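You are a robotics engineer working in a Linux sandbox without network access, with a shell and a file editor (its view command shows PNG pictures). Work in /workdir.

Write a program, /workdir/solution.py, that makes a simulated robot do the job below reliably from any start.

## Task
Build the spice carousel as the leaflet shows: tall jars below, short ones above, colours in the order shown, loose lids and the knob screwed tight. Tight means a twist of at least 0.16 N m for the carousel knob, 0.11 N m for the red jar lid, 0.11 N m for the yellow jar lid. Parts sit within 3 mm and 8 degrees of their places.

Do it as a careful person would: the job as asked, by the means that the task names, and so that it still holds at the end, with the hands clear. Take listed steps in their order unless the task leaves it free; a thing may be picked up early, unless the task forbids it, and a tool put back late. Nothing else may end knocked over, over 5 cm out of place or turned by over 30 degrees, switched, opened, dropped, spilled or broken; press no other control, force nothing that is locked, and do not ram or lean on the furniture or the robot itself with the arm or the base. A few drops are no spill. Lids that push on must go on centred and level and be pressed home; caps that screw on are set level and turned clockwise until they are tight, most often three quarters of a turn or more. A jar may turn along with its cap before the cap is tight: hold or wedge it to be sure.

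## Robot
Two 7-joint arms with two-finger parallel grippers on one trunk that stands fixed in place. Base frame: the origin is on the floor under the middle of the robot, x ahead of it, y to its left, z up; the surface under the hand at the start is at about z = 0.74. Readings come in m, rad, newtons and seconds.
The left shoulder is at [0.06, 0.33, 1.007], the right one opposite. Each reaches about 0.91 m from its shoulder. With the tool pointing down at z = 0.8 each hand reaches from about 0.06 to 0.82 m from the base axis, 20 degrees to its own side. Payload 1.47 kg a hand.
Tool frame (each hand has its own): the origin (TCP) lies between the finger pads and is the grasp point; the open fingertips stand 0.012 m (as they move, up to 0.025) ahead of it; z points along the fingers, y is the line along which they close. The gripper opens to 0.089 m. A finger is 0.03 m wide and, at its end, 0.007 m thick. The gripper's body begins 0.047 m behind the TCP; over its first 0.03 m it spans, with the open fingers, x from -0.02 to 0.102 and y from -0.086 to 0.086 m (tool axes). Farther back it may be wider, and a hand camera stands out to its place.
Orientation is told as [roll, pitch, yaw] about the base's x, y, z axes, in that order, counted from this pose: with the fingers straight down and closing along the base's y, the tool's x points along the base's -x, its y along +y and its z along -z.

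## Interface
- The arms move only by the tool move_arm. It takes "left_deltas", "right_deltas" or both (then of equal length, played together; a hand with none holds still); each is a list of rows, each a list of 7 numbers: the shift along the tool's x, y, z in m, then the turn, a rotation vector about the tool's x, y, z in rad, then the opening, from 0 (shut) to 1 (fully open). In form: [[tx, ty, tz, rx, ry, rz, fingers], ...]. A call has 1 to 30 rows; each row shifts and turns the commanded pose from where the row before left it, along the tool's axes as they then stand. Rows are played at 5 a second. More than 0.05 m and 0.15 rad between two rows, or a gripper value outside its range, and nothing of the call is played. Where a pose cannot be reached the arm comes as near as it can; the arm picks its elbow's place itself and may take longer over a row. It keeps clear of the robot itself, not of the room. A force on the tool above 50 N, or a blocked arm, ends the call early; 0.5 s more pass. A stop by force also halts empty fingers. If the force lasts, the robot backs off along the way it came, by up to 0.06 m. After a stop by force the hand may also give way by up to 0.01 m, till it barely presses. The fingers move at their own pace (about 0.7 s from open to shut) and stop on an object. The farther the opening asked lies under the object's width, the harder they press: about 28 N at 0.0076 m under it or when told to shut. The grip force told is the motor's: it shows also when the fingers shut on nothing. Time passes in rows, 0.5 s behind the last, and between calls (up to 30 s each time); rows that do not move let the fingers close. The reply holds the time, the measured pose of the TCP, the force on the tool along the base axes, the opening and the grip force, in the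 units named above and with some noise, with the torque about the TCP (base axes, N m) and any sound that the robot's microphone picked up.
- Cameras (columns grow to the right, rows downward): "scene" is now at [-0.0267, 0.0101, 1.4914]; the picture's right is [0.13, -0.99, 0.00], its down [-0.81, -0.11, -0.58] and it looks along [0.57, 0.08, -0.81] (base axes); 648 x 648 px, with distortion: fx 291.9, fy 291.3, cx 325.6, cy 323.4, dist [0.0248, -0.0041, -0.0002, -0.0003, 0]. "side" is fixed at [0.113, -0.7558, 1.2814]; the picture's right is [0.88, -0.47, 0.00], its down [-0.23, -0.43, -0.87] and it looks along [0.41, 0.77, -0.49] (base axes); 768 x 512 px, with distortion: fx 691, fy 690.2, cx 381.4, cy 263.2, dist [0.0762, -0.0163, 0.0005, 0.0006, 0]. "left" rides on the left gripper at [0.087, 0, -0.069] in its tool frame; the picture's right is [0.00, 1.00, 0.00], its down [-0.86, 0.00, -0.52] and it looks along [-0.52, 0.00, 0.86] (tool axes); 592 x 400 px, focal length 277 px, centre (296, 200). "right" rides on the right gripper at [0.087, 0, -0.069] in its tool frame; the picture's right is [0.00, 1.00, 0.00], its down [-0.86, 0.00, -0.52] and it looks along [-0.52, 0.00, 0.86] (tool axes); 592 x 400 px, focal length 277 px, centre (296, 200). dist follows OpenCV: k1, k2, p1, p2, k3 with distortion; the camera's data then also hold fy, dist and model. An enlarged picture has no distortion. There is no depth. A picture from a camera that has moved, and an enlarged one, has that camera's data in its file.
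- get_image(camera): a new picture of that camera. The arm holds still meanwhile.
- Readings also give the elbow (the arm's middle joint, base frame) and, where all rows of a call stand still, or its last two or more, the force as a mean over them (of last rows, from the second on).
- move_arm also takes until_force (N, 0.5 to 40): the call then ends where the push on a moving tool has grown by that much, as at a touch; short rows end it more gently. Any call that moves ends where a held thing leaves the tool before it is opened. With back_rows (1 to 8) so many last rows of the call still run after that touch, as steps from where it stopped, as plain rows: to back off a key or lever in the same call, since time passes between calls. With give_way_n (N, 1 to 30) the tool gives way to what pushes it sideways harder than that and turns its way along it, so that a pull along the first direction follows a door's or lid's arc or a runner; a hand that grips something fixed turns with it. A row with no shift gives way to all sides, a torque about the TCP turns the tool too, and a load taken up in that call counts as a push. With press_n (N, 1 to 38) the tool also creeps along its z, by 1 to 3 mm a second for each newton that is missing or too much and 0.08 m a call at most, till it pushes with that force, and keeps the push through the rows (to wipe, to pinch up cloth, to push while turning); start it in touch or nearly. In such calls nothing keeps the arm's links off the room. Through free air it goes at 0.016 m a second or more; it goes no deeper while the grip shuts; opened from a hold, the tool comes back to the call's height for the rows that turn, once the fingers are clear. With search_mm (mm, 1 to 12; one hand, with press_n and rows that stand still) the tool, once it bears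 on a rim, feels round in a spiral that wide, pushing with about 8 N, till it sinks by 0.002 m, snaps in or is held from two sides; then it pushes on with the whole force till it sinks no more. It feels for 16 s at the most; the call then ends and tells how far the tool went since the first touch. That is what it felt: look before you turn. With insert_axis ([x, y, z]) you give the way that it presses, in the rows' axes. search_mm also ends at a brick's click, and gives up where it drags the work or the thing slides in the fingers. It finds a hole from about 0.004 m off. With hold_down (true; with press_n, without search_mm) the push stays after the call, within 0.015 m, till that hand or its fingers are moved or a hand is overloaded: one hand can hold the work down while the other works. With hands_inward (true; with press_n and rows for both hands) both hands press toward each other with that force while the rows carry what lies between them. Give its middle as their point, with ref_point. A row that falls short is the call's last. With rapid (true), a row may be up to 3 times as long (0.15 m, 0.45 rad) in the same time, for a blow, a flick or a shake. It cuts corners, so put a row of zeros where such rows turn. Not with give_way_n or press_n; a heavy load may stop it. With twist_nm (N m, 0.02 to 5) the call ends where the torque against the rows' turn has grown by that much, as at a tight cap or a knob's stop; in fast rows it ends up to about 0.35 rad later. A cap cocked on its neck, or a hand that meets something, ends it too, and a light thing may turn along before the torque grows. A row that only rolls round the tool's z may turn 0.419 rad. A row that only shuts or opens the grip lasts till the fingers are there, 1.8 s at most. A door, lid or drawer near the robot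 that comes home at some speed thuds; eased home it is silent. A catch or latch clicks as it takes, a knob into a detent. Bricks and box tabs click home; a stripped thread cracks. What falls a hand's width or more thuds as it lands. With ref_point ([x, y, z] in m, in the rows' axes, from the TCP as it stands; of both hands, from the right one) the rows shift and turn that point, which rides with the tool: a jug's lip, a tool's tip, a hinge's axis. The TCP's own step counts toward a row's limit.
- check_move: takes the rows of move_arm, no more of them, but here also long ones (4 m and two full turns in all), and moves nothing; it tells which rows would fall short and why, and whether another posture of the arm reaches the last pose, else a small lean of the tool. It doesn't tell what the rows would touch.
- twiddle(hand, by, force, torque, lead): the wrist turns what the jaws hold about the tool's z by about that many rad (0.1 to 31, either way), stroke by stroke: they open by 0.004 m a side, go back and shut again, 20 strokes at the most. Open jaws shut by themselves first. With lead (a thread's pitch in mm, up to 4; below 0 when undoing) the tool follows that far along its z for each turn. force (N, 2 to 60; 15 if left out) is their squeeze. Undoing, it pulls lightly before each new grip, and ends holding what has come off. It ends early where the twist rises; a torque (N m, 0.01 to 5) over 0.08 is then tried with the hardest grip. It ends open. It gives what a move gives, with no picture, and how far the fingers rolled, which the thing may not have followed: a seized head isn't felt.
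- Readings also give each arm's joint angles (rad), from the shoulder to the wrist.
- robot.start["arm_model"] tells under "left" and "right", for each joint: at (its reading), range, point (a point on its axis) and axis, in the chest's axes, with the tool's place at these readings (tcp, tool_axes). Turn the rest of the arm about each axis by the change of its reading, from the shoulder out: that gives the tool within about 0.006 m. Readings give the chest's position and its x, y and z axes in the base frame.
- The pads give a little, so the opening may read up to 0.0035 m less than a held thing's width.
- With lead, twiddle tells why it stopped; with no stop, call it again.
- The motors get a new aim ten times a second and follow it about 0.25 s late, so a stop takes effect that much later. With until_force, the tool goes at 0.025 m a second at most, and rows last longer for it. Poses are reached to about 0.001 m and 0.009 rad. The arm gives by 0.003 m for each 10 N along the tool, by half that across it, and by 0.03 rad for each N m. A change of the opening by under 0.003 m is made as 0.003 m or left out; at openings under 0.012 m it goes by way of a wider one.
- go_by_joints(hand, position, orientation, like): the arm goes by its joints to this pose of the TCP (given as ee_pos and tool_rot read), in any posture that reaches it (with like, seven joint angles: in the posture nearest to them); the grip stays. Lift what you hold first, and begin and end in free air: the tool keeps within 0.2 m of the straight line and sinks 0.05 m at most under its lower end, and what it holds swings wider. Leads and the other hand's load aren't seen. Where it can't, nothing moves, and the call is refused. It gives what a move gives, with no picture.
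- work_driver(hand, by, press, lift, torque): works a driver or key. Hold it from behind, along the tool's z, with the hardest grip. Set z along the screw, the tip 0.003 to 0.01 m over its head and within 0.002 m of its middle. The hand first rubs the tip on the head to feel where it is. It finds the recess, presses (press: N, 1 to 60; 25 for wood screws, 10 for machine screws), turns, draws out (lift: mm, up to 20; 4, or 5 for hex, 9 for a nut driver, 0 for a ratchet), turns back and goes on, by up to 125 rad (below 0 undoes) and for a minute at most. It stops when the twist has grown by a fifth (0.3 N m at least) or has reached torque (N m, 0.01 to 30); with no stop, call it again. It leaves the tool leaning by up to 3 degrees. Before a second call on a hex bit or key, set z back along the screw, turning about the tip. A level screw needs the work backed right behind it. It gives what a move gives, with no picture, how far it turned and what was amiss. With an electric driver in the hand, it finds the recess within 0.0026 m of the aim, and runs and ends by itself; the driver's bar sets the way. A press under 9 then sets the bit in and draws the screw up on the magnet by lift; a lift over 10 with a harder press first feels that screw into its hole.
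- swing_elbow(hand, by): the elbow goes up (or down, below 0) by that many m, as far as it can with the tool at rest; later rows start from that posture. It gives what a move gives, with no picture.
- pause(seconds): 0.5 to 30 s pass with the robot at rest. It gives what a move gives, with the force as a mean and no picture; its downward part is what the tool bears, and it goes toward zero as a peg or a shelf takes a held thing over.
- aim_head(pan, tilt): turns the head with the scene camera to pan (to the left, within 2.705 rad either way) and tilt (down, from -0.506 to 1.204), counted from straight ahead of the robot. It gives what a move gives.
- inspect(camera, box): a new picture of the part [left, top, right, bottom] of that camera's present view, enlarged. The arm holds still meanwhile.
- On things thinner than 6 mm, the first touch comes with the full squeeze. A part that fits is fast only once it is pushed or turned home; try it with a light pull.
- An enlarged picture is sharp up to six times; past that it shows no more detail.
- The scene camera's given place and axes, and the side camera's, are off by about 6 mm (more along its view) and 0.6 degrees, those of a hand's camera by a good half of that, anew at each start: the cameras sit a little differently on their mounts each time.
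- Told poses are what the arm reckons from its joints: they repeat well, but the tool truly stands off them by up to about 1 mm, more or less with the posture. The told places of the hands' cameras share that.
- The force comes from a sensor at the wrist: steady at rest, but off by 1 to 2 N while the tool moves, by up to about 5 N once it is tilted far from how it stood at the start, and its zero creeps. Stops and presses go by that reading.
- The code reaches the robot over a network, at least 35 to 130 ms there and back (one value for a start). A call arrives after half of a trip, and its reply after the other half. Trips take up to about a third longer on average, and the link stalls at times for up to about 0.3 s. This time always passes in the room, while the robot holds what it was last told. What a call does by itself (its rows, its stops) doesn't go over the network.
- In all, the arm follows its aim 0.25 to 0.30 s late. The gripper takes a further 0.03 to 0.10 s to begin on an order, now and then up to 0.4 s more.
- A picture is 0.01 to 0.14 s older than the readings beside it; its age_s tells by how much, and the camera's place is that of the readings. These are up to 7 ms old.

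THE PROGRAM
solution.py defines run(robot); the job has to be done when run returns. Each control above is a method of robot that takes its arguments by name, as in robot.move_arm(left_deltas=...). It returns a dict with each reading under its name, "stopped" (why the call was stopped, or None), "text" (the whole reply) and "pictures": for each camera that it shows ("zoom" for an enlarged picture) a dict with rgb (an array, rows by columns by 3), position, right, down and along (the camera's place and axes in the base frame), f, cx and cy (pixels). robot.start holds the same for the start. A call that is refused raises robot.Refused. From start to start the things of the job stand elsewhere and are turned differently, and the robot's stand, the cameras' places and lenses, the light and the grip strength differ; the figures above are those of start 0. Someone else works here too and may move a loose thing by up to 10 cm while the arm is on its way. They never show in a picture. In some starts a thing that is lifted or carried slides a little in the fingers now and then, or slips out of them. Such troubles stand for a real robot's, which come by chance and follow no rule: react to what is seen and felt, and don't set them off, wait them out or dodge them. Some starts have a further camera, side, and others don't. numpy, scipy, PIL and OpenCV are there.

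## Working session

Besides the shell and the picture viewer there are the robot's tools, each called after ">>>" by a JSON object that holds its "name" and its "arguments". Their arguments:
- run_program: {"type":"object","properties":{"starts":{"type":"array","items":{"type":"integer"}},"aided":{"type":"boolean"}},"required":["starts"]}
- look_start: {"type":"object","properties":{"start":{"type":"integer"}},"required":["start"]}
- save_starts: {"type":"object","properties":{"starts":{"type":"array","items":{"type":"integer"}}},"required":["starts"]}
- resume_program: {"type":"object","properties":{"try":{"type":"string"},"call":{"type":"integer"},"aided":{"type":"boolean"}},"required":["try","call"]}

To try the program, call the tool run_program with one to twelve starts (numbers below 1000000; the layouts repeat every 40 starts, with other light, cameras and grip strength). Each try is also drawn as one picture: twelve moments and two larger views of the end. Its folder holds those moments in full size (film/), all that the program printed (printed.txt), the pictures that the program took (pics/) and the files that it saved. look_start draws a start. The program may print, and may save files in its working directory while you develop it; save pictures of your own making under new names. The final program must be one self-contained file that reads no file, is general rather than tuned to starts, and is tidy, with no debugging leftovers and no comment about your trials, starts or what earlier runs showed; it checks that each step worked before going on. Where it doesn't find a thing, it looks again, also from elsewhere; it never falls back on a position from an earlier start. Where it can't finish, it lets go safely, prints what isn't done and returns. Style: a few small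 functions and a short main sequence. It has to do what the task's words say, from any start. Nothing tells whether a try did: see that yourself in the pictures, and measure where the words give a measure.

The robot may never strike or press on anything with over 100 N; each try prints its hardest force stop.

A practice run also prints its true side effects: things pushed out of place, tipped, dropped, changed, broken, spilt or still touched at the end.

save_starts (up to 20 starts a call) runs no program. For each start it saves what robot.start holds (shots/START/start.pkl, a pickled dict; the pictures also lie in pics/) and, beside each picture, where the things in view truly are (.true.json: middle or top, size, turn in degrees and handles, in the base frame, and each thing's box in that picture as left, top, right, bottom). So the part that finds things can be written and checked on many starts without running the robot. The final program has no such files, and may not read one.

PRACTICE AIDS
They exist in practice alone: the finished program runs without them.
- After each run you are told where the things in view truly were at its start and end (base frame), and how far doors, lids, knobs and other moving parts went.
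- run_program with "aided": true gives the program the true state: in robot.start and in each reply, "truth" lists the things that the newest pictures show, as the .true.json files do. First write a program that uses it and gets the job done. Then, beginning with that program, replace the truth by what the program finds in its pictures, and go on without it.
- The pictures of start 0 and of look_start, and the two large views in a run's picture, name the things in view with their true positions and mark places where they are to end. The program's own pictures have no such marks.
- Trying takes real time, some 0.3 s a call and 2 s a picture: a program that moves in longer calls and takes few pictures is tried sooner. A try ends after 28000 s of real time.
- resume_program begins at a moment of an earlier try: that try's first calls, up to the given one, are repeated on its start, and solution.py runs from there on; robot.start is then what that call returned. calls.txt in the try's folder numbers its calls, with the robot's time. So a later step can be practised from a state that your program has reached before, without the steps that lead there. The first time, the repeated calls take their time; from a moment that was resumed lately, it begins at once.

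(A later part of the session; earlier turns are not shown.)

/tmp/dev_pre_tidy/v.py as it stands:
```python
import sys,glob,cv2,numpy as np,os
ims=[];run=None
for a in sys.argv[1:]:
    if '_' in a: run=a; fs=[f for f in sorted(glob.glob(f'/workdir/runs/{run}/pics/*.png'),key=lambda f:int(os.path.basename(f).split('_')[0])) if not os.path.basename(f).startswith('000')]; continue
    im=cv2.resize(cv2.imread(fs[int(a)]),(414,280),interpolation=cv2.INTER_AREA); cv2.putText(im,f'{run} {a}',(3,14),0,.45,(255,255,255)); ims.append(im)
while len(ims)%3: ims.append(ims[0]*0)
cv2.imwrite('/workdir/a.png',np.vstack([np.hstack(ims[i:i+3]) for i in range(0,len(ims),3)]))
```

>>> {"name": "run_program", "arguments": {"starts": [185,186,187,188,189,190,191,192,193,194,195,196], "aided": false}}

```text
start 185: the program ran to its end; ended at 1963 s after 1210 calls; force stops 0; side effects: none; picture: runs/070_start185/film.png
truly, at the start (base frame, m): carousel foot middle [0.696, -0.076, 0.831], turned -92.0 degrees; glide ring middle [0.706, 0.256, 0.75], turned 178.0 degrees; spacer sleeve middle [0.519, -0.144, 0.781], turned 150.0 degrees; carousel tray middle [0.711, 0.139, 0.761], turned -92.0 degrees; paprika jar middle [0.581, 0.178, 0.787], turned 58.0 degrees; cumin jar middle [0.439, -0.107, 0.787], turned 172.0 degrees; oregano jar middle [0.486, 0.32, 0.788], turned 21.0 degrees; salt jar middle [0.625, 0.324, 0.788], turned 12.0 degrees; pepper jar middle [0.482, 0.042, 0.788], turned 123.0 degrees; garlic jar middle [0.495, 0.113, 0.788], turned -6.0 degrees; carousel tray middle [0.7, -0.291, 0.761], turned -92.0 degrees; chili jar middle [0.631, -0.466, 0.772], turned -80.0 degrees; turmeric jar middle [0.47, -0.412, 0.773], turned -88.0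 degrees; coriander jar middle [0.523, -0.266, 0.773], turned 22.0 degrees; thyme jar middle [0.555, -0.456, 0.773], turned 70.0 degrees; cloves jar middle [0.442, -0.286, 0.773], turned -145.0 degrees
truly, at the end (base frame, m): carousel foot middle [0.696, -0.076, 0.831], turned -91.0 degrees; glide ring middle [0.696, -0.076, 0.768], turned -66.0 degrees; spacer sleeve middle [0.696, -0.075, 0.837], turned 159.0 degrees; carousel tray middle [0.696, -0.075, 0.787], turned -55.0 degrees; paprika jar middle [0.644, -0.051, 0.818], turned 76.0 degrees; cumin jar middle [0.648, -0.108, 0.818], turned -180.0 degrees; oregano jar middle [0.701, -0.134, 0.819], turned 124.0 degrees; salt jar middle [0.749, -0.099, 0.819], turned 175.0 degrees; pepper jar middle [0.744, -0.042, 0.819], turned -12.0 degrees; garlic jar middle [0.691, -0.019, 0.819], turned -82.0 degrees; carousel tray middle [0.696, -0.076, 0.887], turned -176.0 degrees; chili jar middle [0.643, -0.05, 0.903], turned -94.0 degrees; turmeric jar middle [0.648, -0.107, 0.904], turned -46.0 degrees; coriander jar middle [0.701, -0.134, 0.904], turned 108.0 degrees; thyme jar middle [0.749, -0.101, 0.904], turned -142.0 degrees; cloves jar middle [0.744, -0.044, 0.904], turned 34.0 degrees

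start 186: the program ran to its end; ended at 1902 s after 1259 calls; force stops 0; side effects: none; picture: runs/070_start186/film.png
truly, at the start (base frame, m): carousel foot middle [0.747, -0.101, 0.831], turned -90.0 degrees; glide ring middle [0.519, 0.044, 0.75], turned -70.0 degrees; spacer sleeve middle [0.627, -0.352, 0.781], turned -160.0 degrees; carousel tray middle [0.806, 0.131, 0.761], turned 157.0 degrees; paprika jar middle [0.625, 0.042, 0.787], turned 18.0 degrees; cumin jar middle [0.491, 0.236, 0.787], turned 128.0 degrees; oregano jar middle [0.555, 0.268, 0.788], turned 92.0 degrees; salt jar middle [0.658, 0.317, 0.788], turned 70.0 degrees; pepper jar middle [0.492, -0.235, 0.788], turned -93.0 degrees; garlic jar middle [0.571, 0.13, 0.788], turned -112.0 degrees; carousel tray middle [0.755, -0.316, 0.761], turned -90.0 degrees; chili jar middle [0.581, -0.259, 0.772], turned 114.0 degrees; turmeric jar middle [0.517, -0.439, 0.773], turned 177.0 degrees; coriander jar middle [0.606, -0.187, 0.773], turned -97.0 degrees; thyme jar middle [0.517, -0.504, 0.773], turned -109.0 degrees; cloves jar middle [0.71, -0.458, 0.773], turned 102.0 degrees
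truly, at the end (base frame, m): carousel foot middle [0.747, -0.101, 0.831], turned -90.0 degrees; glide ring middle [0.746, -0.101, 0.768], turned 106.0 degrees; spacer sleeve middle [0.747, -0.101, 0.837], turned 141.0 degrees; carousel tray middle [0.747, -0.101, 0.787], turned -48.0 degrees; paprika jar middle [0.691, -0.084, 0.818], turned 44.0 degrees; cumin jar middle [0.703, -0.14, 0.818], turned -168.0 degrees; oregano jar middle [0.758, -0.159, 0.819], turned -129.0 degrees; salt jar middle [0.802, -0.12, 0.819], turned -121.0 degrees; pepper jar middle [0.79, -0.063, 0.819], turned 45.0 degrees; garlic jar middle [0.735, -0.046, 0.819], turned -139.0 degrees; carousel tray middle [0.747, -0.101, 0.887], turned -48.0 degrees; chili jar middle [0.691, -0.083, 0.903], turned 86.0 degrees; turmeric jar middle [0.705, -0.141, 0.904], turned -124.0 degrees; coriander jar middle [0.76, -0.157, 0.904], turned 9.0 degrees; thyme jar middle [0.802, -0.118, 0.904], turned 90.0 degrees; cloves jar middle [0.79, -0.062, 0.904], turned -15.0 degrees

start 187: the program ran to its end; ended at 2030 s after 1287 calls; force stops 0; side effects: none; picture: runs/070_start187/film.png
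truly, at the start (base frame, m): carousel foot middle [0.784, -0.018, 0.831], turned -70.0 degrees; glide ring middle [0.511, 0.237, 0.75], turned 53.0 degrees; spacer sleeve middle [0.619, -0.033, 0.781], turned -1.0 degrees; carousel tray middle [0.831, 0.274, 0.761], turned 98.0 degrees; paprika jar middle [0.545, 0.424, 0.787], turned 164.0 degrees; cumin jar middle [0.582, 0.25, 0.787], turned 100.0 degrees; oregano jar middle [0.609, 0.334, 0.788], turned 17.0 degrees; salt jar middle [0.681, 0.354, 0.788], turned 4.0 degrees; pepper jar middle [0.618, 0.085, 0.788], turned -140.0 degrees; garlic jar middle [0.652, 0.266, 0.788], turned 35.0 degrees; carousel tray middle [0.777, -0.221, 0.761], turned -89.0 degrees; chili jar middle [0.529, -0.014, 0.772], turned -23.0 degrees; turmeric jar middle [0.587, -0.378, 0.773], turned -95.0 degrees; coriander jar middle [0.619, -0.133, 0.773], turned 104.0 degrees; thyme jar middle [0.684, -0.396, 0.773], turned 111.0 degrees; cloves jar middle [0.557, -0.248, 0.773], turned 133.0 degrees
truly, at the end (base frame, m): carousel foot middle [0.784, -0.018, 0.831], turned -70.0 degrees; glide ring middle [0.784, -0.018, 0.768], turned -158.0 degrees; spacer sleeve middle [0.784, -0.018, 0.837], turned -44.0 degrees; carousel tray middle [0.784, -0.018, 0.787], turned -111.0 degrees; paprika jar middle [0.729, 0.002, 0.818], turned 149.0 degrees; cumin jar middle [0.738, -0.054, 0.818], turned 138.0 degrees; oregano jar middle [0.792, -0.076, 0.819], turned 161.0 degrees; salt jar middle [0.837, -0.04, 0.819], turned 154.0 degrees; pepper jar middle [0.829, 0.017, 0.819], turned 129.0 degrees; garlic jar middle [0.776, 0.038, 0.819], turned -8.0 degrees; carousel tray middle [0.785, -0.017, 0.887], turned -110.0 degrees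; chili jar middle [0.729, 0.003, 0.903], turned -83.0 degrees; turmeric jar middle [0.741, -0.055, 0.904], turned -44.0 degrees; coriander jar middle [0.794, -0.075, 0.904], turned -175.0 degrees; thyme jar middle [0.84, -0.037, 0.904], turned -82.0 degrees; cloves jar middle [0.829, 0.02, 0.904], turned -16.0 degrees

start 188: the program ran to its end; ended at 2091 s after 1334 calls; force stops 0; side effects: none; picture: runs/070_start188/film.png
truly, at the start (base frame, m): carousel foot middle [0.774, -0.008, 0.831], turned -90.0 degrees; glide ring middle [0.644, 0.032, 0.75], turned -90.0 degrees; spacer sleeve middle [0.625, 0.092, 0.781], turned -157.0 degrees; carousel tray middle [0.855, 0.205, 0.761], turned 130.0 degrees; paprika jar middle [0.639, 0.339, 0.787], turned 95.0 degrees; cumin jar middle [0.651, 0.15, 0.787], turned -161.0 degrees; oregano jar middle [0.562, 0.37, 0.788], turned 20.0 degrees; salt jar middle [0.739, 0.388, 0.788], turned 20.0 degrees; pepper jar middle [0.54, 0.145, 0.788], turned -132.0 degrees; garlic jar middle [0.529, 0.242, 0.788], turned -170.0 degrees; carousel tray middle [0.785, -0.222, 0.761], turned -90.0 degrees; chili jar middle [0.577, -0.311, 0.772], turned -178.0 degrees; turmeric jar middle [0.573, -0.245, 0.773], turned -160.0 degrees; coriander jar middle [0.53, -0.153, 0.773], turned 117.0 degrees; thyme jar middle [0.677, -0.398, 0.773], turned -35.0 degrees; cloves jar middle [0.657, -0.285, 0.773], turned 118.0 degrees
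truly, at the end (base frame, m): carousel foot middle [0.775, -0.007, 0.831], turned -90.0 degrees; glide ring middle [0.776, -0.008, 0.768], turned 176.0 degrees; spacer sleeve middle [0.775, -0.007, 0.837], turned 149.0 degrees; carousel tray middle [0.776, -0.008, 0.787], turned -4.0 degrees; paprika jar middle [0.723, -0.034, 0.818], turned 125.0 degrees; cumin jar middle [0.772, -0.067, 0.818], turned -52.0 degrees; oregano jar middle [0.824, -0.04, 0.819], turned -173.0 degrees; salt jar middle [0.829, 0.017, 0.819], turned -129.0 degrees; pepper jar middle [0.781, 0.049, 0.819], turned 170.0 degrees; garlic jar middle [0.728, 0.023, 0.819], turned -150.0 degrees; carousel tray middle [0.776, -0.008, 0.887], turned -62.0 degrees; chili jar middle [0.725, -0.036, 0.903], turned -146.0 degrees; turmeric jar middle [0.774, -0.067, 0.904], turned -77.0 degrees; coriander jar middle [0.825, -0.04, 0.904], turned -101.0 degrees; thyme jar middle [0.828, 0.018, 0.904], turned 176.0 degrees; cloves jar middle [0.779, 0.049, 0.904], turned 16.0 degrees

start 189: the program ran to its end; ended at 2194 s after 1453 calls; force stops 0; side effects: none; picture: runs/070_start189/film.png
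truly, at the start (base frame, m): carousel foot middle [0.693, -0.004, 0.831], turned -90.0 degrees; glide ring middle [0.536, 0.069, 0.75], turned 106.0 degrees; spacer sleeve middle [0.711, -0.342, 0.781], turned -159.0 degrees; carousel tray middle [0.785, 0.219, 0.761], turned -56.0 degrees; paprika jar middle [0.606, 0.135, 0.787], turned -159.0 degrees; cumin jar middle [0.568, 0.208, 0.787], turned -42.0 degrees; oregano jar middle [0.567, 0.501, 0.761], turned 164.0 degrees; salt jar middle [0.527, 0.363, 0.788], turned 6.0 degrees; pepper jar middle [0.474, 0.101, 0.788], turned -81.0 degrees; garlic jar middle [0.441, 0.262, 0.788], turned 65.0 degrees; carousel tray middle [0.702, -0.219, 0.761], turned -90.0 degrees; chili jar middle [0.57, -0.197, 0.772], turned -146.0 degrees; turmeric jar middle [0.655, -0.376, 0.773], turned 92.0 degrees; coriander jar middle [0.562, -0.123, 0.773], turned -117.0 degrees; thyme jar middle [0.508, -0.451, 0.771], turned 36.0 degrees; cloves jar middle [0.465, -0.208, 0.773], turned 9.0 degrees
truly, at the end (base frame, m): carousel foot middle [0.693, -0.003, 0.831], turned -91.0 degrees; glide ring middle [0.693, -0.004, 0.768], turned -91.0 degrees; spacer sleeve middle [0.694, -0.003, 0.837], turned -64.0 degrees; carousel tray middle [0.693, -0.003, 0.787], turned 166.0 degrees; paprika jar middle [0.639, -0.018, 0.818], turned -91.0 degrees; cumin jar middle [0.679, -0.06, 0.818], turned 64.0 degrees; oregano jar middle [0.735, -0.044, 0.819], turned 72.0 degrees; salt jar middle [0.75, 0.012, 0.819], turned -151.0 degrees; pepper jar middle [0.709, 0.053, 0.819], turned -157.0 degrees; garlic jar middle [0.653, 0.038, 0.819], turned 71.0 degrees; carousel tray middle [0.694, -0.003, 0.887], turned 46.0 degrees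; chili jar middle [0.639, -0.019, 0.903], turned -168.0 degrees; turmeric jar middle [0.679, -0.058, 0.904], turned 130.0 degrees; coriander jar middle [0.736, -0.042, 0.904], turned 0.0 degrees; thyme jar middle [0.749, 0.014, 0.904], turned -100.0 degrees; cloves jar middle [0.707, 0.054, 0.904], turned -113.0 degrees

start 190: the program ran to its end; ended at 2025 s after 1325 calls; force stops 0; side effects: none; picture: runs/070_start190/film.png
truly, at the start (base frame, m): carousel foot middle [0.735, 0.087, 0.831], turned -54.0 degrees; glide ring middle [0.592, 0.122, 0.75], turned -89.0 degrees; spacer sleeve middle [0.704, 0.237, 0.781], turned 87.0 degrees; carousel tray middle [0.767, 0.382, 0.761], turned 50.0 degrees; paprika jar middle [0.542, 0.409, 0.787], turned 154.0 degrees; cumin jar middle [0.49, 0.477, 0.787], turned 9.0 degrees; oregano jar middle [0.475, 0.388, 0.788], turned -179.0 degrees; salt jar middle [0.564, 0.519, 0.788], turned -27.0 degrees; pepper jar middle [0.58, 0.257, 0.788], turned 8.0 degrees; garlic jar middle [0.509, 0.321, 0.788], turned 133.0 degrees; carousel tray middle [0.736, -0.13, 0.761], turned -89.0 degrees; chili jar middle [0.524, -0.247, 0.772], turned 166.0 degrees; turmeric jar middle [0.591, -0.221, 0.773], turned 90.0 degrees; coriander jar middle [0.491, -0.154, 0.773], turned 75.0 degrees; thyme jar middle [0.615, -0.308, 0.773], turned -106.0 degrees; cloves jar middle [0.515, -0.318, 0.773], turned 80.0 degrees
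truly, at the end (base frame, m): carousel foot middle [0.734, 0.087, 0.831], turned -54.0 degrees; glide ring middle [0.735, 0.087, 0.768], turned 165.0 degrees; spacer sleeve middle [0.734, 0.087, 0.837], turned 116.0 degrees; carousel tray middle [0.734, 0.087, 0.787], turned 111.0 degrees; paprika jar middle [0.68, 0.067, 0.818], turned 164.0 degrees; cumin jar middle [0.724, 0.03, 0.818], turned 35.0 degrees; oregano jar middle [0.779, 0.049, 0.819], turned -33.0 degrees; salt jar middle [0.789, 0.107, 0.819], turned 151.0 degrees; pepper jar middle [0.743, 0.145, 0.819], turned -81.0 degrees; garlic jar middle [0.689, 0.123, 0.819], turned 94.0 degrees; carousel tray middle [0.735, 0.087, 0.887], turned -68.0 degrees; chili jar middle [0.682, 0.066, 0.903], turned -170.0 degrees; turmeric jar middle [0.727, 0.029, 0.904], turned 113.0 degrees; coriander jar middle [0.78, 0.05, 0.904], turned -167.0 degrees; thyme jar middle [0.789, 0.108, 0.904], turned 80.0 degrees; cloves jar middle [0.744, 0.144, 0.904], turned -59.0 degrees

start 191: the program ran to its end; ended at 1966 s after 1327 calls; force stops 0; side effects: none; picture: runs/070_start191/film.png
truly, at the start (base frame, m): carousel foot middle [0.671, 0.001, 0.831], turned -91.0 degrees; glide ring middle [0.542, 0.043, 0.75], turned -91.0 degrees; spacer sleeve middle [0.557, -0.311, 0.781], turned 119.0 degrees; carousel tray middle [0.745, 0.199, 0.761], turned -5.0 degrees; paprika jar middle [0.451, 0.241, 0.787], turned 26.0 degrees; cumin jar middle [0.545, 0.317, 0.787], turned -35.0 degrees; oregano jar middle [0.653, 0.391, 0.788], turned -142.0 degrees; salt jar middle [0.461, 0.365, 0.788], turned -136.0 degrees; pepper jar middle [0.577, 0.513, 0.761], turned -6.0 degrees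; garlic jar middle [0.54, 0.19, 0.788], turned 178.0 degrees; carousel tray middle [0.679, -0.214, 0.761], turned -91.0 degrees; chili jar middle [0.568, -0.368, 0.772], turned -99.0 degrees; turmeric jar middle [0.534, -0.237, 0.773], turned -138.0 degrees; coriander jar middle [0.54, -0.117, 0.773], turned -118.0 degrees; thyme jar middle [0.646, -0.344, 0.773], turned 118.0 degrees; cloves jar middle [0.417, -0.24, 0.773], turned -106.0 degrees
truly, at the end (base frame, m): carousel foot middle [0.671, 0.001, 0.831], turned -91.0 degrees; glide ring middle [0.671, 0.001, 0.768], turned 87.0 degrees; spacer sleeve middle [0.671, 0.001, 0.837], turned 110.0 degrees; carousel tray middle [0.672, 0.001, 0.787], turned -168.0 degrees; paprika jar middle [0.617, 0.019, 0.818], turned -2.0 degrees; cumin jar middle [0.63, -0.037, 0.818], turned 12.0 degrees; oregano jar middle [0.683, -0.055, 0.819], turned -47.0 degrees; salt jar middle [0.728, -0.015, 0.819], turned 18.0 degrees; pepper jar middle [0.715, 0.041, 0.819], turned 17.0 degrees; garlic jar middle [0.66, 0.058, 0.819], turned 120.0 degrees; carousel tray middle [0.671, 0.001, 0.887], turned 71.0 degrees; chili jar middle [0.615, 0.019, 0.903], turned -108.0 degrees; turmeric jar middle [0.627, -0.038, 0.904], turned -111.0 degrees; coriander jar middle [0.681, -0.056, 0.904], turned -42.0 degrees; thyme jar middle [0.726, -0.018, 0.904], turned -75.0 degrees; cloves jar middle [0.714, 0.04, 0.904], turned 57.0 degrees

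start 192: the program ran to its end; ended at 1986 s after 1299 calls; force stops 0; side effects: none; picture: runs/070_start192/film.png
truly, at the start (base frame, m): carousel foot middle [0.691, -0.043, 0.831], turned -87.0 degrees; glide ring middle [0.475, 0.026, 0.75], turned -67.0 degrees; spacer sleeve middle [0.537, -0.092, 0.781], turned 148.0 degrees; carousel tray middle [0.69, 0.173, 0.761], turned -87.0 degrees; paprika jar middle [0.531, 0.233, 0.787], turned 169.0 degrees; cumin jar middle [0.536, 0.126, 0.787], turned 4.0 degrees; oregano jar middle [0.625, 0.348, 0.788], turned -29.0 degrees; salt jar middle [0.54, 0.342, 0.788], turned 108.0 degrees; pepper jar middle [0.433, 0.118, 0.788], turned 86.0 degrees; garlic jar middle [0.466, 0.345, 0.788], turned 40.0 degrees; carousel tray middle [0.719, -0.275, 0.761], turned 91.0 degrees; chili jar middle [0.572, -0.249, 0.772], turned 98.0 degrees; turmeric jar middle [0.459, -0.375, 0.773], turned 69.0 degrees; coriander jar middle [0.568, -0.169, 0.773], turned -114.0 degrees; thyme jar middle [0.639, -0.434, 0.773], turned 157.0 degrees; cloves jar middle [0.474, -0.286, 0.773], turned 180.0 degrees
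truly, at the end (base frame, m): carousel foot middle [0.691, -0.043, 0.831], turned -86.0 degrees; glide ring middle [0.692, -0.043, 0.768], turned 148.0 degrees; spacer sleeve middle [0.691, -0.042, 0.837], turned 80.0 degrees; carousel tray middle [0.691, -0.043, 0.787], turned 56.0 degrees; paprika jar middle [0.643, -0.011, 0.818], turned 166.0 degrees; cumin jar middle [0.639, -0.067, 0.818], turned 49.0 degrees; oregano jar middle [0.686, -0.1, 0.819], turned 79.0 degrees; salt jar middle [0.739, -0.077, 0.819], turned -135.0 degrees; pepper jar middle [0.744, -0.019, 0.819], turned -16.0 degrees; garlic jar middle [0.697, 0.015, 0.819], turned -18.0 degrees; carousel tray middle [0.691, -0.043, 0.887], turned 52.0 degrees; chili jar middle [0.646, -0.008, 0.903], turned 54.0 degrees; turmeric jar middle [0.638, -0.064, 0.904], turned 100.0 degrees; coriander jar middle [0.684, -0.1, 0.904], turned -107.0 degrees; thyme jar middle [0.738, -0.078, 0.904], turned -35.0 degrees; cloves jar middle [0.745, -0.02, 0.904], turned 17.0 degrees

start 193: the program ran to its end; ended at 1728 s after 1113 calls; force stops 0; side effects: none; picture: runs/070_start193/film.png
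truly, at the start (base frame, m): carousel foot middle [0.63, 0.041, 0.831], turned -91.0 degrees; glide ring middle [0.492, 0.056, 0.75], turned -57.0 degrees; spacer sleeve middle [0.436, 0.023, 0.781], turned 177.0 degrees; carousel tray middle [0.678, 0.281, 0.761], turned 18.0 degrees; paprika jar middle [0.493, 0.383, 0.787], turned 154.0 degrees; cumin jar middle [0.502, 0.164, 0.787], turned 94.0 degrees; oregano jar middle [0.501, 0.233, 0.788], turned 74.0 degrees; salt jar middle [0.4, 0.387, 0.788], turned 165.0 degrees; pepper jar middle [0.533, 0.54, 0.761], turned 175.0 degrees; garlic jar middle [0.386, 0.296, 0.788], turned -37.0 degrees; carousel tray middle [0.636, -0.174, 0.761], turned -91.0 degrees; chili jar middle [0.497, -0.156, 0.772], turned 94.0 degrees; turmeric jar middle [0.567, -0.368, 0.773], turned -172.0 degrees; coriander jar middle [0.478, -0.063, 0.773], turned 97.0 degrees; thyme jar middle [0.437, -0.365, 0.773], turned -30.0 degrees; cloves jar middle [0.416, -0.195, 0.773], turned 131.0 degrees
truly, at the end (base frame, m): carousel foot middle [0.63, 0.041, 0.831], turned -91.0 degrees; glide ring middle [0.63, 0.041, 0.768], turned 11.0 degrees; spacer sleeve middle [0.631, 0.041, 0.837], turned 121.0 degrees; carousel tray middle [0.631, 0.041, 0.787], turned 0.0 degrees; paprika jar middle [0.581, 0.07, 0.818], turned 113.0 degrees; cumin jar middle [0.581, 0.01, 0.818], turned 146.0 degrees; oregano jar middle [0.63, -0.017, 0.819], turned 169.0 degrees; salt jar middle [0.68, 0.012, 0.819], turned -68.0 degrees; pepper jar middle [0.681, 0.07, 0.819], turned 132.0 degrees; garlic jar middle [0.631, 0.099, 0.819], turned -120.0 degrees; carousel tray middle [0.63, 0.041, 0.887], turned 74.0 degrees; chili jar middle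 [0.566, -0.048, 0.767], turned -159.0 degrees; turmeric jar middle [0.567, -0.368, 0.773], turned -172.0 degrees; coriander jar middle [0.687, 0.025, 0.904], turned -121.0 degrees; thyme jar middle [0.674, 0.081, 0.902], turned 175.0 degrees; cloves jar middle [0.618, 0.098, 0.903], turned 26.0 degrees
Trouble: the right arm was stopped: stopped in row 13 (right hand): the held thing left the tool; the commanded pose is now the measured one
Trouble: no way to move the red open short jar
Trouble: no way to move the red open short jar
Trouble: no way to move the red open short jar
Trouble: no way to move the red open short jar
Trouble: no way to move the red open short jar
Not done: short jars, red lid of the short jar, colours over each other, knob, last check of the colours

start 194: the program ran to its end; ended at 2181 s after 1449 calls; force stops 0; side effects: none; picture: runs/070_start194/film.png
truly, at the start (base frame, m): carousel foot middle [0.774, 0.093, 0.831], turned -89.0 degrees; glide ring middle [0.558, 0.15, 0.75], turned 130.0 degrees; spacer sleeve middle [0.509, -0.036, 0.781], turned 115.0 degrees; carousel tray middle [0.845, 0.316, 0.761], turned -159.0 degrees; paprika jar middle [0.61, 0.588, 0.761], turned 7.0 degrees; cumin jar middle [0.643, 0.211, 0.787], turned 96.0 degrees; oregano jar middle [0.546, 0.516, 0.788], turned 86.0 degrees; salt jar middle [0.717, 0.468, 0.788], turned 173.0 degrees; pepper jar middle [0.622, 0.141, 0.788], turned 4.0 degrees; garlic jar middle [0.677, 0.276, 0.788], turned -159.0 degrees; carousel tray middle [0.786, -0.122, 0.761], turned -89.0 degrees; chili jar middle [0.66, -0.184, 0.772], turned -101.0 degrees; turmeric jar middle [0.533, -0.288, 0.773], turned -135.0 degrees; coriander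 jar middle [0.645, -0.029, 0.773], turned -116.0 degrees; thyme jar middle [0.613, -0.297, 0.773], turned 169.0 degrees; cloves jar middle [0.584, -0.166, 0.773], turned -55.0 degrees
truly, at the end (base frame, m): carousel foot middle [0.774, 0.092, 0.831], turned -90.0 degrees; glide ring middle [0.774, 0.093, 0.768], turned 43.0 degrees; spacer sleeve middle [0.775, 0.092, 0.837], turned 67.0 degrees; carousel tray middle [0.775, 0.092, 0.787], turned -48.0 degrees; paprika jar middle [0.719, 0.109, 0.818], turned 68.0 degrees; cumin jar middle [0.732, 0.054, 0.818], turned 159.0 degrees; oregano jar middle [0.788, 0.036, 0.819], turned -175.0 degrees; salt jar middle [0.83, 0.075, 0.819], turned -30.0 degrees; pepper jar middle [0.817, 0.131, 0.819], turned -124.0 degrees; garlic jar middle [0.762, 0.148, 0.819], turned 103.0 degrees; carousel tray middle [0.774, 0.092, 0.887], turned -107.0 degrees; chili jar middle [0.719, 0.11, 0.903], turned -123.0 degrees; turmeric jar middle [0.732, 0.051, 0.904], turned -141.0 degrees; coriander jar middle [0.788, 0.035, 0.904], turned -95.0 degrees; thyme jar middle [0.829, 0.074, 0.904], turned -27.0 degrees; cloves jar middle [0.817, 0.132, 0.904], turned 159.0 degrees
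Trouble: the left hand closed to 0.0000 m, not on something 0.0250 m wide

start 195: the program ran to its end; ended at 2040 s after 1317 calls; force stops 0; side effects: none; picture: runs/070_start195/film.png
truly, at the start (base frame, m): carousel foot middle [0.739, -0.054, 0.831], turned 75.0 degrees; glide ring middle [0.6, -0.067, 0.75], turned -87.0 degrees; spacer sleeve middle [0.605, -0.147, 0.781], turned -87.0 degrees; carousel tray middle [0.751, 0.202, 0.761], turned -114.0 degrees; paprika jar middle [0.564, 0.239, 0.787], turned 40.0 degrees; cumin jar middle [0.6, -0.005, 0.787], turned -21.0 degrees; oregano jar middle [0.493, 0.309, 0.788], turned 110.0 degrees; salt jar middle [0.46, 0.228, 0.788], turned 37.0 degrees; pepper jar middle [0.476, -0.136, 0.788], turned 162.0 degrees; garlic jar middle [0.513, 0.159, 0.788], turned -106.0 degrees; carousel tray middle [0.754, -0.314, 0.761], turned -87.0 degrees; chili jar middle [0.613, -0.306, 0.772], turned 98.0 degrees; turmeric jar middle [0.6, -0.428, 0.773], turned 59.0 degrees; coriander jar middle [0.609, -0.227, 0.773], turned -114.0 degrees; thyme jar middle [0.697, -0.48, 0.773], turned 135.0 degrees; cloves jar middle [0.495, -0.476, 0.773], turned -40.0 degrees
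truly, at the end (base frame, m): carousel foot middle [0.739, -0.054, 0.831], turned 75.0 degrees; glide ring middle [0.739, -0.054, 0.768], turned 129.0 degrees; spacer sleeve middle [0.739, -0.054, 0.837], turned -148.0 degrees; carousel tray middle [0.739, -0.055, 0.787], turned 74.0 degrees; paprika jar middle [0.684, -0.04, 0.818], turned 28.0 degrees; cumin jar middle [0.699, -0.095, 0.818], turned 60.0 degrees; oregano jar middle [0.754, -0.11, 0.819], turned -137.0 degrees; salt jar middle [0.796, -0.069, 0.819], turned -143.0 degrees; pepper jar middle [0.78, -0.014, 0.819], turned 3.0 degrees; garlic jar middle [0.725, 0.001, 0.819], turned -158.0 degrees; carousel tray middle [0.739, -0.054, 0.887], turned 13.0 degrees; chili jar middle [0.684, -0.039, 0.903], turned 86.0 degrees; turmeric jar middle [0.697, -0.093, 0.904], turned 108.0 degrees; coriander jar middle [0.753, -0.11, 0.904], turned -30.0 degrees; thyme jar middle [0.795, -0.07, 0.904], turned -50.0 degrees; cloves jar middle [0.781, -0.014, 0.904], turned -139.0 degrees

start 196: the program ran to its end; ended at 2131 s after 1396 calls; force stops 0; side effects: none; picture: runs/070_start196/film.png
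truly, at the start (base frame, m): carousel foot middle [0.71, 0.003, 0.831], turned -90.0 degrees; glide ring middle [0.517, 0.065, 0.75], turned 41.0 degrees; spacer sleeve middle [0.464, -0.25, 0.781], turned -3.0 degrees; carousel tray middle [0.759, 0.202, 0.761], turned 165.0 degrees; paprika jar middle [0.704, 0.365, 0.787], turned 127.0 degrees; cumin jar middle [0.592, 0.186, 0.787], turned 75.0 degrees; oregano jar middle [0.555, 0.501, 0.78], turned -74.0 degrees; salt jar middle [0.466, 0.369, 0.788], turned -14.0 degrees; pepper jar middle [0.5, 0.163, 0.788], turned 132.0 degrees; garlic jar middle [0.5, 0.243, 0.788], turned 132.0 degrees; carousel tray middle [0.72, -0.212, 0.761], turned -90.0 degrees; chili jar middle [0.496, -0.163, 0.772], turned -68.0 degrees; turmeric jar middle [0.469, -0.335, 0.773], turned 26.0 degrees; coriander jar middle [0.539, -0.012, 0.773], turned 30.0 degrees; thyme jar middle [0.579, -0.306, 0.773], turned 18.0 degrees; cloves jar middle [0.586, -0.228, 0.773], turned 65.0 degrees
truly, at the end (base frame, m): carousel foot middle [0.709, 0.003, 0.831], turned -90.0 degrees; glide ring middle [0.71, 0.003, 0.768], turned -153.0 degrees; spacer sleeve middle [0.709, 0.003, 0.837], turned 33.0 degrees; carousel tray middle [0.71, 0.003, 0.787], turned 18.0 degrees; paprika jar middle [0.653, 0.016, 0.818], turned 153.0 degrees; cumin jar middle [0.671, -0.04, 0.818], turned 149.0 degrees; oregano jar middle [0.727, -0.053, 0.819], turned 2.0 degrees; salt jar middle [0.766, -0.01, 0.819], turned 159.0 degrees; pepper jar middle [0.75, 0.046, 0.819], turned 37.0 degrees; garlic jar middle [0.693, 0.058, 0.819], turned 94.0 degrees; carousel tray middle [0.709, 0.003, 0.887], turned 17.0 degrees; chili jar middle [0.651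, 0.016, 0.903], turned -130.0 degrees; turmeric jar middle [0.669, -0.039, 0.904], turned 35.0 degrees; coriander jar middle [0.725, -0.052, 0.904], turned 104.0 degrees; thyme jar middle [0.766, -0.01, 0.904], turned 127.0 degrees; cloves jar middle [0.748, 0.046, 0.904], turned -71.0 degrees
Trouble: the left arm was stopped: stopped in row 4 (left hand): the held thing left the tool; the commanded pose is now the measured one
```

```bash
cd /workdir; ls runs/070_start193 runs/070_start193/pics | head -30; ls runs/070_start193/pics | wc -l; grep -n "left the tool" runs/070_start193/calls.txt | cut -c1-200; sed -n '330,$p' dev/p2.py
```

```text
runs/070_start193:
calls.txt
film
film.png
pics
printed.txt
solution.py

runs/070_start193/pics:
000_left.json
000_left.png
000_right.json
000_right.png
000_scene.json
000_scene.png
000_side.json
000_side.png
001_left.json
001_left.png
002_right.json
002_right.png
004_left.json
004_left.png
007_right.json
007_right.png
009_left.json
009_left.png
012_right.json
012_right.png
014_left.json
380
        wrist = arm.wrist(pose)
        return (cdist([wrist], self.points)[0] - 0.055) / 0.01 if wrist[2] < 1.0 else np.array(3.0)

    def judge(self, arm, poses, gap, ground=MAT):
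        """The cost of coming to the first pose by way of the others (infinite if it can't be) and what is in the way."""
        strain = arm.strain(poses[0])
        rooms, corners = np.full(len(self.points), 3.0), box_corners(hand_boxes(gap))
        for pose in poses:
            heights = (pose[0][2] + corners @ pose[1][2]).min(1).reshape(2, -1) - ground
            too_low = heights[:, :2].min() < 0 or heights[:, 2:].min() < 0.007 or arm.wrist(pose)[2] < ground + 0.07
            if strain == np.inf or too_low:
                return np.inf, []
            rooms = np.minimum(rooms, np.minimum(room(pose, gap, self.points), self.wrist_room(arm, pose)))
        owners = np.unique(self.owners[rooms < 1])
        if -1 in owners:
            return np.inf, []
        blockers, least = [self.loose[i] for i in owners], rooms[~np.isin(self.owners, owners)].min()
        return strain + 0.3 * (3 - least) + sum(5 if t.kind == "tray" else 1.5 for t in blockers), blockers

    def passable(self, poses, gap, arm):
        """Whether the hand and what it carries pass all with room to spare."""
        for pose in poses:
            if room(pose, gap, self.points, ROOM_IN_FLIGHT).min() < 1 or self.wrist_room(arm, pose).min() < 1:
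                return False
            if arm.load:
                skin = arm.hold.carried(arm.load, pose).skin
                centre = (skin.min(0) + skin.max(0))[:2] / 2
                radius = np.linalg.norm(skin[:, :2] - centre, axis=1).max() + 0.015
                under = np.linalg.norm(self.points[:, :2] - centre, axis=1) < radius
                if skin[:, 2].min() < self.points[under, 2].max(initial=MAT - SLIDE + 0.015) + SLIDE:
                    return False
        return True


class Seat:
    """Where a thing is to go: offset from a base part, in that part's axes, and by depth below the mouth of the fit.

    A thing that stops less than slack above it counts as seated."""

    def __init__(self, base, offset=(0, 0, 0), depth=0.009, slack=0.006, holds=None):
        self.base, self.offset, self.holds = base, np.array(offset, float), holds
        self.depth, self.entry, self.slack = depth, depth + 0.007, min(slack, depth - 0.003)

    def ghost(self, thing):
        return thing.moved(self.base.p + self.base.R @ self.offset, self.base.R)


Stance = namedtuple("Stance", "cost pose blockers")
Way = namedtuple("Way", "cost key arm hold take put")
Crew = namedtuple("Crew", "cost key turn turner hold start sweep holder steady blockers")


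def stances(arm, hold, thing, gap, obstacles, spins=SPINS, rise=0.09):
    """The best ways for the hand to stand round a thing."""
    found, ground = [], min(MAT, thing.skin[:, 2].min()) - 0.0002
    for spin in spins:
        pose = hold.tool(thing, spin)
        if pose[1][2, 2] < -0.4 and abs(pose[1][2, 1]) < 0.3 and arm.slack(raised(pose, rise)) > 0.004:
            cost, blockers = obstacles.judge(arm, [raised(pose, h) for h in (0, 0.025, 0.05, 0.075, 0.1)], gap, ground)
            found += [Stance(cost + 2 * abs(pose[1][2, 1]), pose, blockers)] * int(cost < np.inf)
    return sorted(found, key=lambda s: s.cost)[:3]


def best_stroke(costs, steps):
    """Of the costs at all SPINS, the run of one of these lengths that is best: its cost, upper end and sweep."""
    options = [(np.max([np.roll(costs, k) for k in range(n + 1)], 0) + 0.8 / n, n) for n in steps]
    worst, n = min(options, key=lambda option: option[0].min())
    return worst.min(), worst.argmin(), n * SPINS[1]


def crews(arms, tray, jar, lid, obstacles, tried):
    """Ways for one hand to steady a jar in its pocket while the other turns the lid, the tray being turned first."""
    outward, found = bearing(jar.p - tray.p), []
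    neighbours = np.vstack([t.skin for t in tray.riders if t is not jar])
    rod = np.r_[tray.p[:2], 0] + np.arange(0.85, 0.92, 0.004)[:, None] * UP
    for grip, off, hold in product(STEADYING[jar.kind], (0, -0.2, 0.2), HOLDS["lid"][:4]):
        steady = grip.tool(jar, outward + off - bearing(jar.R[:, 0]))
        poses, other_hand = [hold.tool(lid, spin) for spin in SPINS], hand_skin(steady, 0.042)
        rooms = np.array([min(room(pose, 0.048, other_hand, np.maximum(ROOM_NEEDED * 0.8, 0.004)).min(),
                              room(pose, 0.048, rod, ROOM_NEEDED + 0.004).min()) for pose in poses])
        crowding = np.where(rooms < 1, np.inf, 1 / np.maximum(rooms, 1)) + 0.3 * (3 - room(steady, 0.05, neighbours).min())
        for side, (turner, holder) in product(np.arange(-5, 6) * np.pi / 12, (arms, arms[::-1])):
            turn = wrap(np.pi + side - outward)
            turned, held = [swung(pose, tray.p, turn) for pose in poses], swung(steady, tray.p, turn)
            strains = [c if c == np.inf else c + turner.strain(raised(pose, 0.02)) for c, pose in zip(crowding, turned)]
            cost, k, sweep = best_stroke(np.array(strains), (1, 2, 3, 4))
            if cost < np.inf:
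                more, blockers = obstacles.judge(holder, [backed_off(held, d) for d in (0, 0.02, 0.04, 0.07, 0.11)], 0.06)
                askew = abs(wrap(holder.roll(held) - np.pi)) * abs(held[1][2, 0])
                ends = turned[k], turned[k - round(sweep / SPINS[1])]
                apart = min(cdist(holder.bones(held), turner.bones(end)).min() for end in ends)
                cost += more + askew ** 2 + 30 * max(0.15 - apart, 0) + tried[key := (jar.kind, turner, side)]
                found.append(Crew(cost, key, turn, turner, hold, turned[k], sweep, holder, held, blockers))
    return sorted((crew for crew in found if crew.cost < np.inf), key=lambda crew: crew.cost)
```

View /workdir/runs/070_start193/film.png

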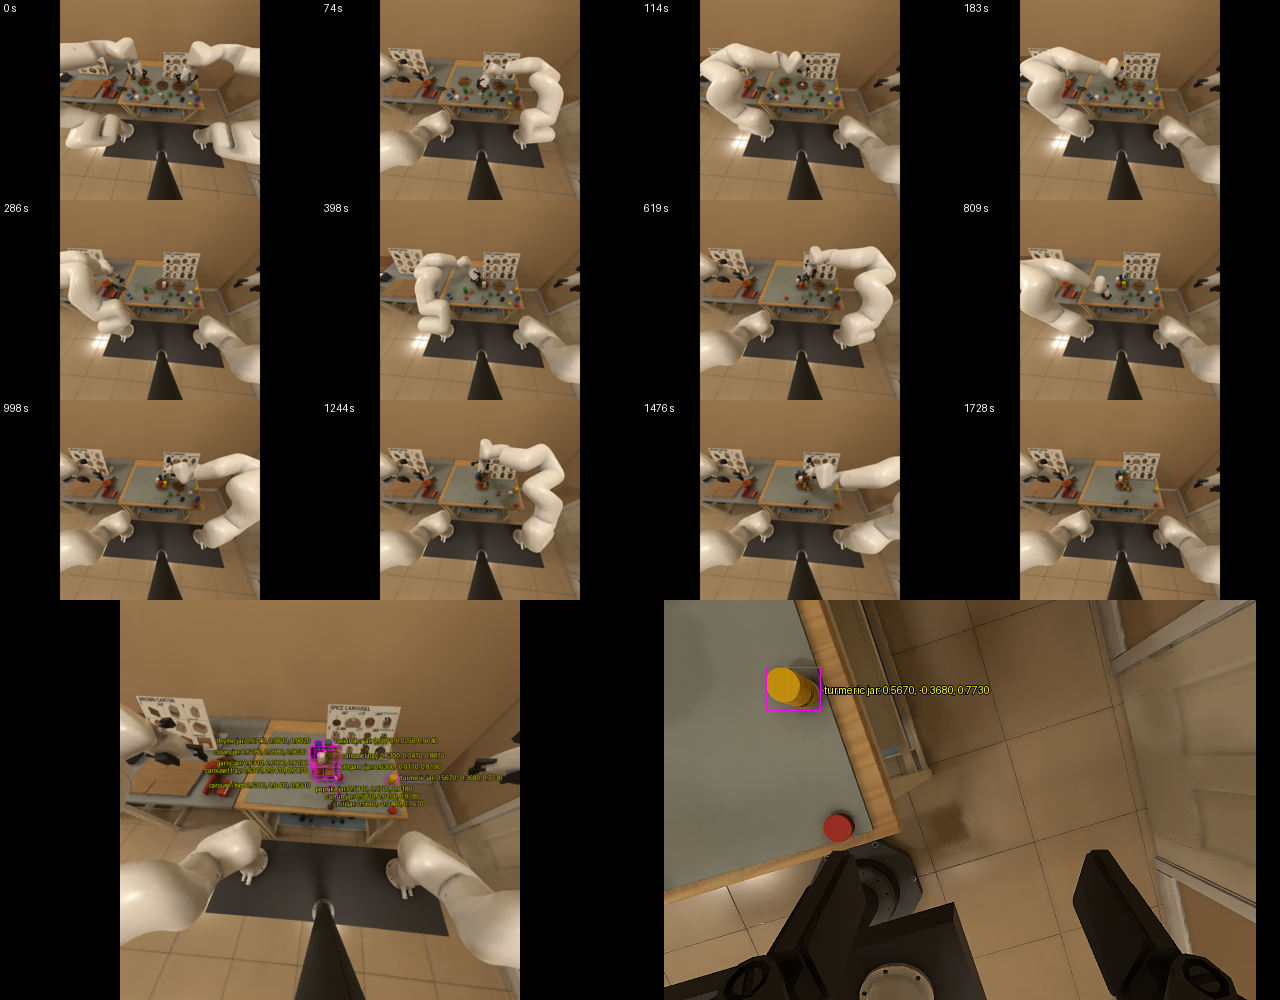

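```bash
cd /workdir/dev; python3 v.py 070_start193 -12 -9 -7 -5 -2 -1; grep -n -i "left the\|thud" ../runs/070_start193/calls.txt | head -3 | cut -c1-200; sed -n '905,935p' ../runs/070_start193/calls.txt | cut -c1-120; sed -n '/^def tip_reach/,/^class Camera/p' p1.py; cat cov.py; cat res.sh
```

```text
905 1286.9 s move_arm
906 1290.5 s move_arm
907 1291.4 s move_arm
908 1292.7 s move_arm
909 1293.8 s move_arm
910 1293.8 s get_image
911 1296.6 s move_arm
912 1297.9 s go_by_joints
913 1297.9 s check_move
914 1300.1 s move_arm
915 1300.2 s get_image
916 1300.3 s check_move
917 1301.5 s move_arm
918 1304.2 s move_arm
919 1305.2 s move_arm
920 1306.8 s move_arm
921 1307.8 s move_arm
922 1307.9 s check_move
923 1311.2 s move_arm
924 1312.2 s move_arm
925 1313.3 s move_arm
926 1314.7 s move_arm
927 1316.1 s move_arm
928 1318.3 s go_by_joints
929 1323.8 s move_arm
930 1323.9 s get_image
931 1328.7 s move_arm
932 1328.7 s get_image
933 1331.3 s move_arm
934 1331.3 s get_image
935 1333.9 s move_arm
def tip_reach(gap):
    """How far the fingertips stand ahead of the TCP at this opening."""
    return np.sqrt(0.0547 ** 2 - (gap / 2 - 0.0094) ** 2) - 0.030


def hand_boxes(gap):
    """The +y half of the hand as boxes (x0, x1, y0, y1, z0, z1) in the tool frame, fingers first."""
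    h, t = gap / 2, tip_reach(gap)
    return np.array([
        [-0.015, 0.015, h, h + 0.007, t - 0.038, t], [-0.009, 0.009, h, h + 0.013, t - 0.038, t - 0.008],
        [-0.014, 0.014, h - 0.002, h + 0.019, -0.047, t - 0.038], [-0.007, 0.007, h, h + 0.033, -0.047, -0.028],
        [-0.007, 0.007, 0, 0.055 + 0.35 * gap, -0.07, -0.038], [-0.025, 0.029, 0, 0.051, -0.085, -0.047],
        [-0.037, 0.037, 0, 0.052, -0.22, -0.085], [-0.056, 0, 0, 0.017, -0.119, -0.082],
        [0.075, 0.112, 0, 0.013, -0.096, -0.062], [0.035, 0.08, 0, 0.007, -0.125, -0.086],
        [-0.06, 0.06, 0, 0.06, -0.3, -0.2]])


def box_corners(boxes):
    """The corners of the boxes and of their mirror images."""
    corners = np.stack([boxes[:, [i, j, k]] for i in (0, 1) for j in (2, 3) for k in (4, 5)], 1)
    return np.vstack([corners, corners * [1, -1, 1]])


# ---------------------------------------------------------------- seeing

CAMERA_AT = np.array([0.0867, 0.0, -0.0688])
CAMERA_AXES = rot([0, -0.5435, 0]) @ rot([0, 0, np.pi / 2])


class Camera:
import sys,io,contextlib,time
from multiprocessing import Pool
exec(open('off.py').read())
def log(*a): pass
MOVES=[]
def carry(bench,thing,seat,way):
    g=seat.ghost(thing); MOVES.append((str(thing),way.arm.name,HOLDS[thing.kind].index(way.hold))); thing.place(g.p,g.R)
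runs=sorted(os.path.basename(r) for r in glob.glob('/workdir/runs/062_*'))
def one(a):
    what,seed=a; rng=np.random.default_rng(seed); MOVES.clear()
    step={'tall':7,'sleeve':14,'short':20,'lid':22,'knob':26}[what]
    bench,steps=load(runs[seed%12],step)
    thing=[t for t in bench.loose if t.kind.endswith(what)][0]
    for _ in range(100):
        az=np.pi+rng.uniform(-1.7,1.7); yaw=rng.uniform(-np.pi,np.pi); extra=rng.choice([0.001,0.001,0.01,0.025])
        g=resting(thing,0 if what=='lid' or STAND else 1.47 if what=='knob' else 1.57,yaw)
        for r in np.arange(0.08,0.2,0.001):
            h=g.moved(g.p+np.r_[(bench.foot.p+r*level(az)-g.middle)[:2],0],g.R)
            if not any(t.holds(h.skin,extra).any() or h.holds(t.skin,extra).any() for t in bench.built): break
        if not any(t.holds(h.skin,0.001).any() for t in bench.loose if t is not thing): break
    thing.place(h.p,h.R)
    if thing.is_jar:
        seat=pocket(bench.top,thing); bench.top.place(bench.top.p,rot(turn_to_face(bench.top,seat.ghost(thing).p,thing)*UP)@bench.top.R)
    elif what=='sleeve': seat=Seat(bench.foot,0.056*UP,0.115,holds=2)
    elif what=='knob': seat=Seat(bench.foot,(0.156+0.0075)*UP,0.0075,holds=3)
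    else:
        jar,=find('open short'); bench.top.place(bench.top.p,rot(turn_to_face(bench.top,jar.p,thing)*UP)@bench.top.R); seat=Seat(jar,0.043*UP,holds=4)
    t=time.time()
    if 'quick' in sys.argv:
        here=bench.obstacles(fixed=[thing]); c=[(s.cost,i) for i,hold in enumerate(HOLDS[thing.kind]) for arm in bench.arms for s in stances(arm,hold,thing,min(hold.width+0.013,OPEN),here)[:1]]
        return what,seed,bool(c),round(float(wrap(az-np.pi)),2),round(float(wrap(yaw-az)),2),float(extra),round(float(bench.foot.p[0]),2),[(0,0,min(i for _,i in c))] if c else [],round(time.time()-t,1)
    try: prepare(bench,thing,seat); ok=True
    except Trouble as e: ok=False
    return what,seed,ok,round(float(wrap(az-np.pi)),2),round(float(wrap(yaw-az)),2),float(extra),round(float(bench.foot.p[0]),2),list(MOVES),round(time.time()-t,1)
STAND='stand' in sys.argv
if os.environ.get('X'): exec(open(os.environ['X']).read())
if __name__=='__main__':
    kinds=[k for k in sys.argv[1:] if k in ('tall','sleeve','short','lid','knob')]
    with Pool(2) as P: R=P.map(one,[(k,s) for k in kinds for s in range(int(os.environ.get('N',36)))],1)
    for k in kinds:
        r=[x for x in R if x[0]==k]; print(k,sum(x[2] for x in r),'/',len(r),'max time',max(x[-1] for x in r), Counter(x[7][0][2] for x in r if x[2] and x[7]))
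        if '-v' in sys.argv:
            for x in r:
                if not x[2]: print('   ',x[1:])
#!/bin/bash
# res.sh RUNFOLDER STEP [STOP] : build a solution that resumes at this step
cd /workdir/dev
python3 - $1 $2 ${3:-99} <<'P' > resume_tail.py
import sys,pickle,base64,zlib,glob
f=glob.glob(f'/workdir/runs/{sys.argv[1]}/state{sys.argv[2]}.pkl')[0]; S=pickle.load(open(f,'rb'))
print(f"RESUME = pickle.loads(zlib.decompress(base64.b64decode({base64.b64encode(zlib.compress(pickle.dumps(S)))!r})))\nSTOP_AT = {sys.argv[3]}")
print(f, 'call',S['calls'],file=sys.stderr)
P
./mk.sh dev resume_tail.py
```

View /workdir/a.png

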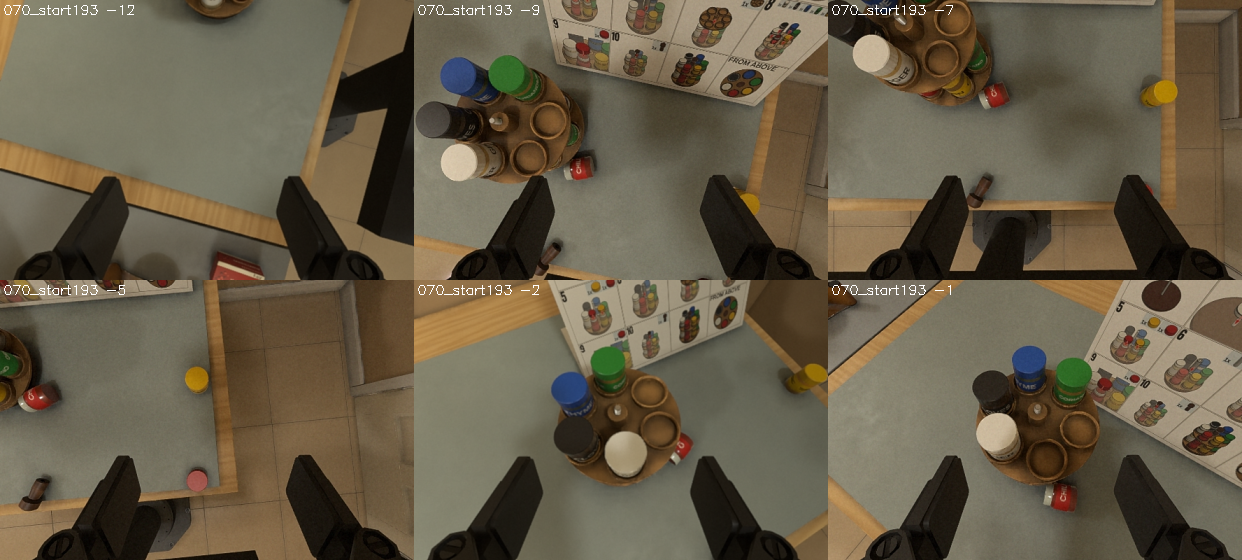

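```bash
cd /workdir/dev; N=72 timeout 560 python3 cov.py short tall quick -v
```

```text
short 72 / 72 max time 0.4 Counter({12: 31, 4: 21, 15: 16, 14: 2, 9: 2})
tall 71 / 72 max time 0.2 Counter({4: 24, 9: 23, 10: 7, 15: 6, 12: 6, 5: 3, 13: 1, 14: 1})
    (35, False, -1.7, -1.74, 0.001, 0.77, [], 0.0)
```

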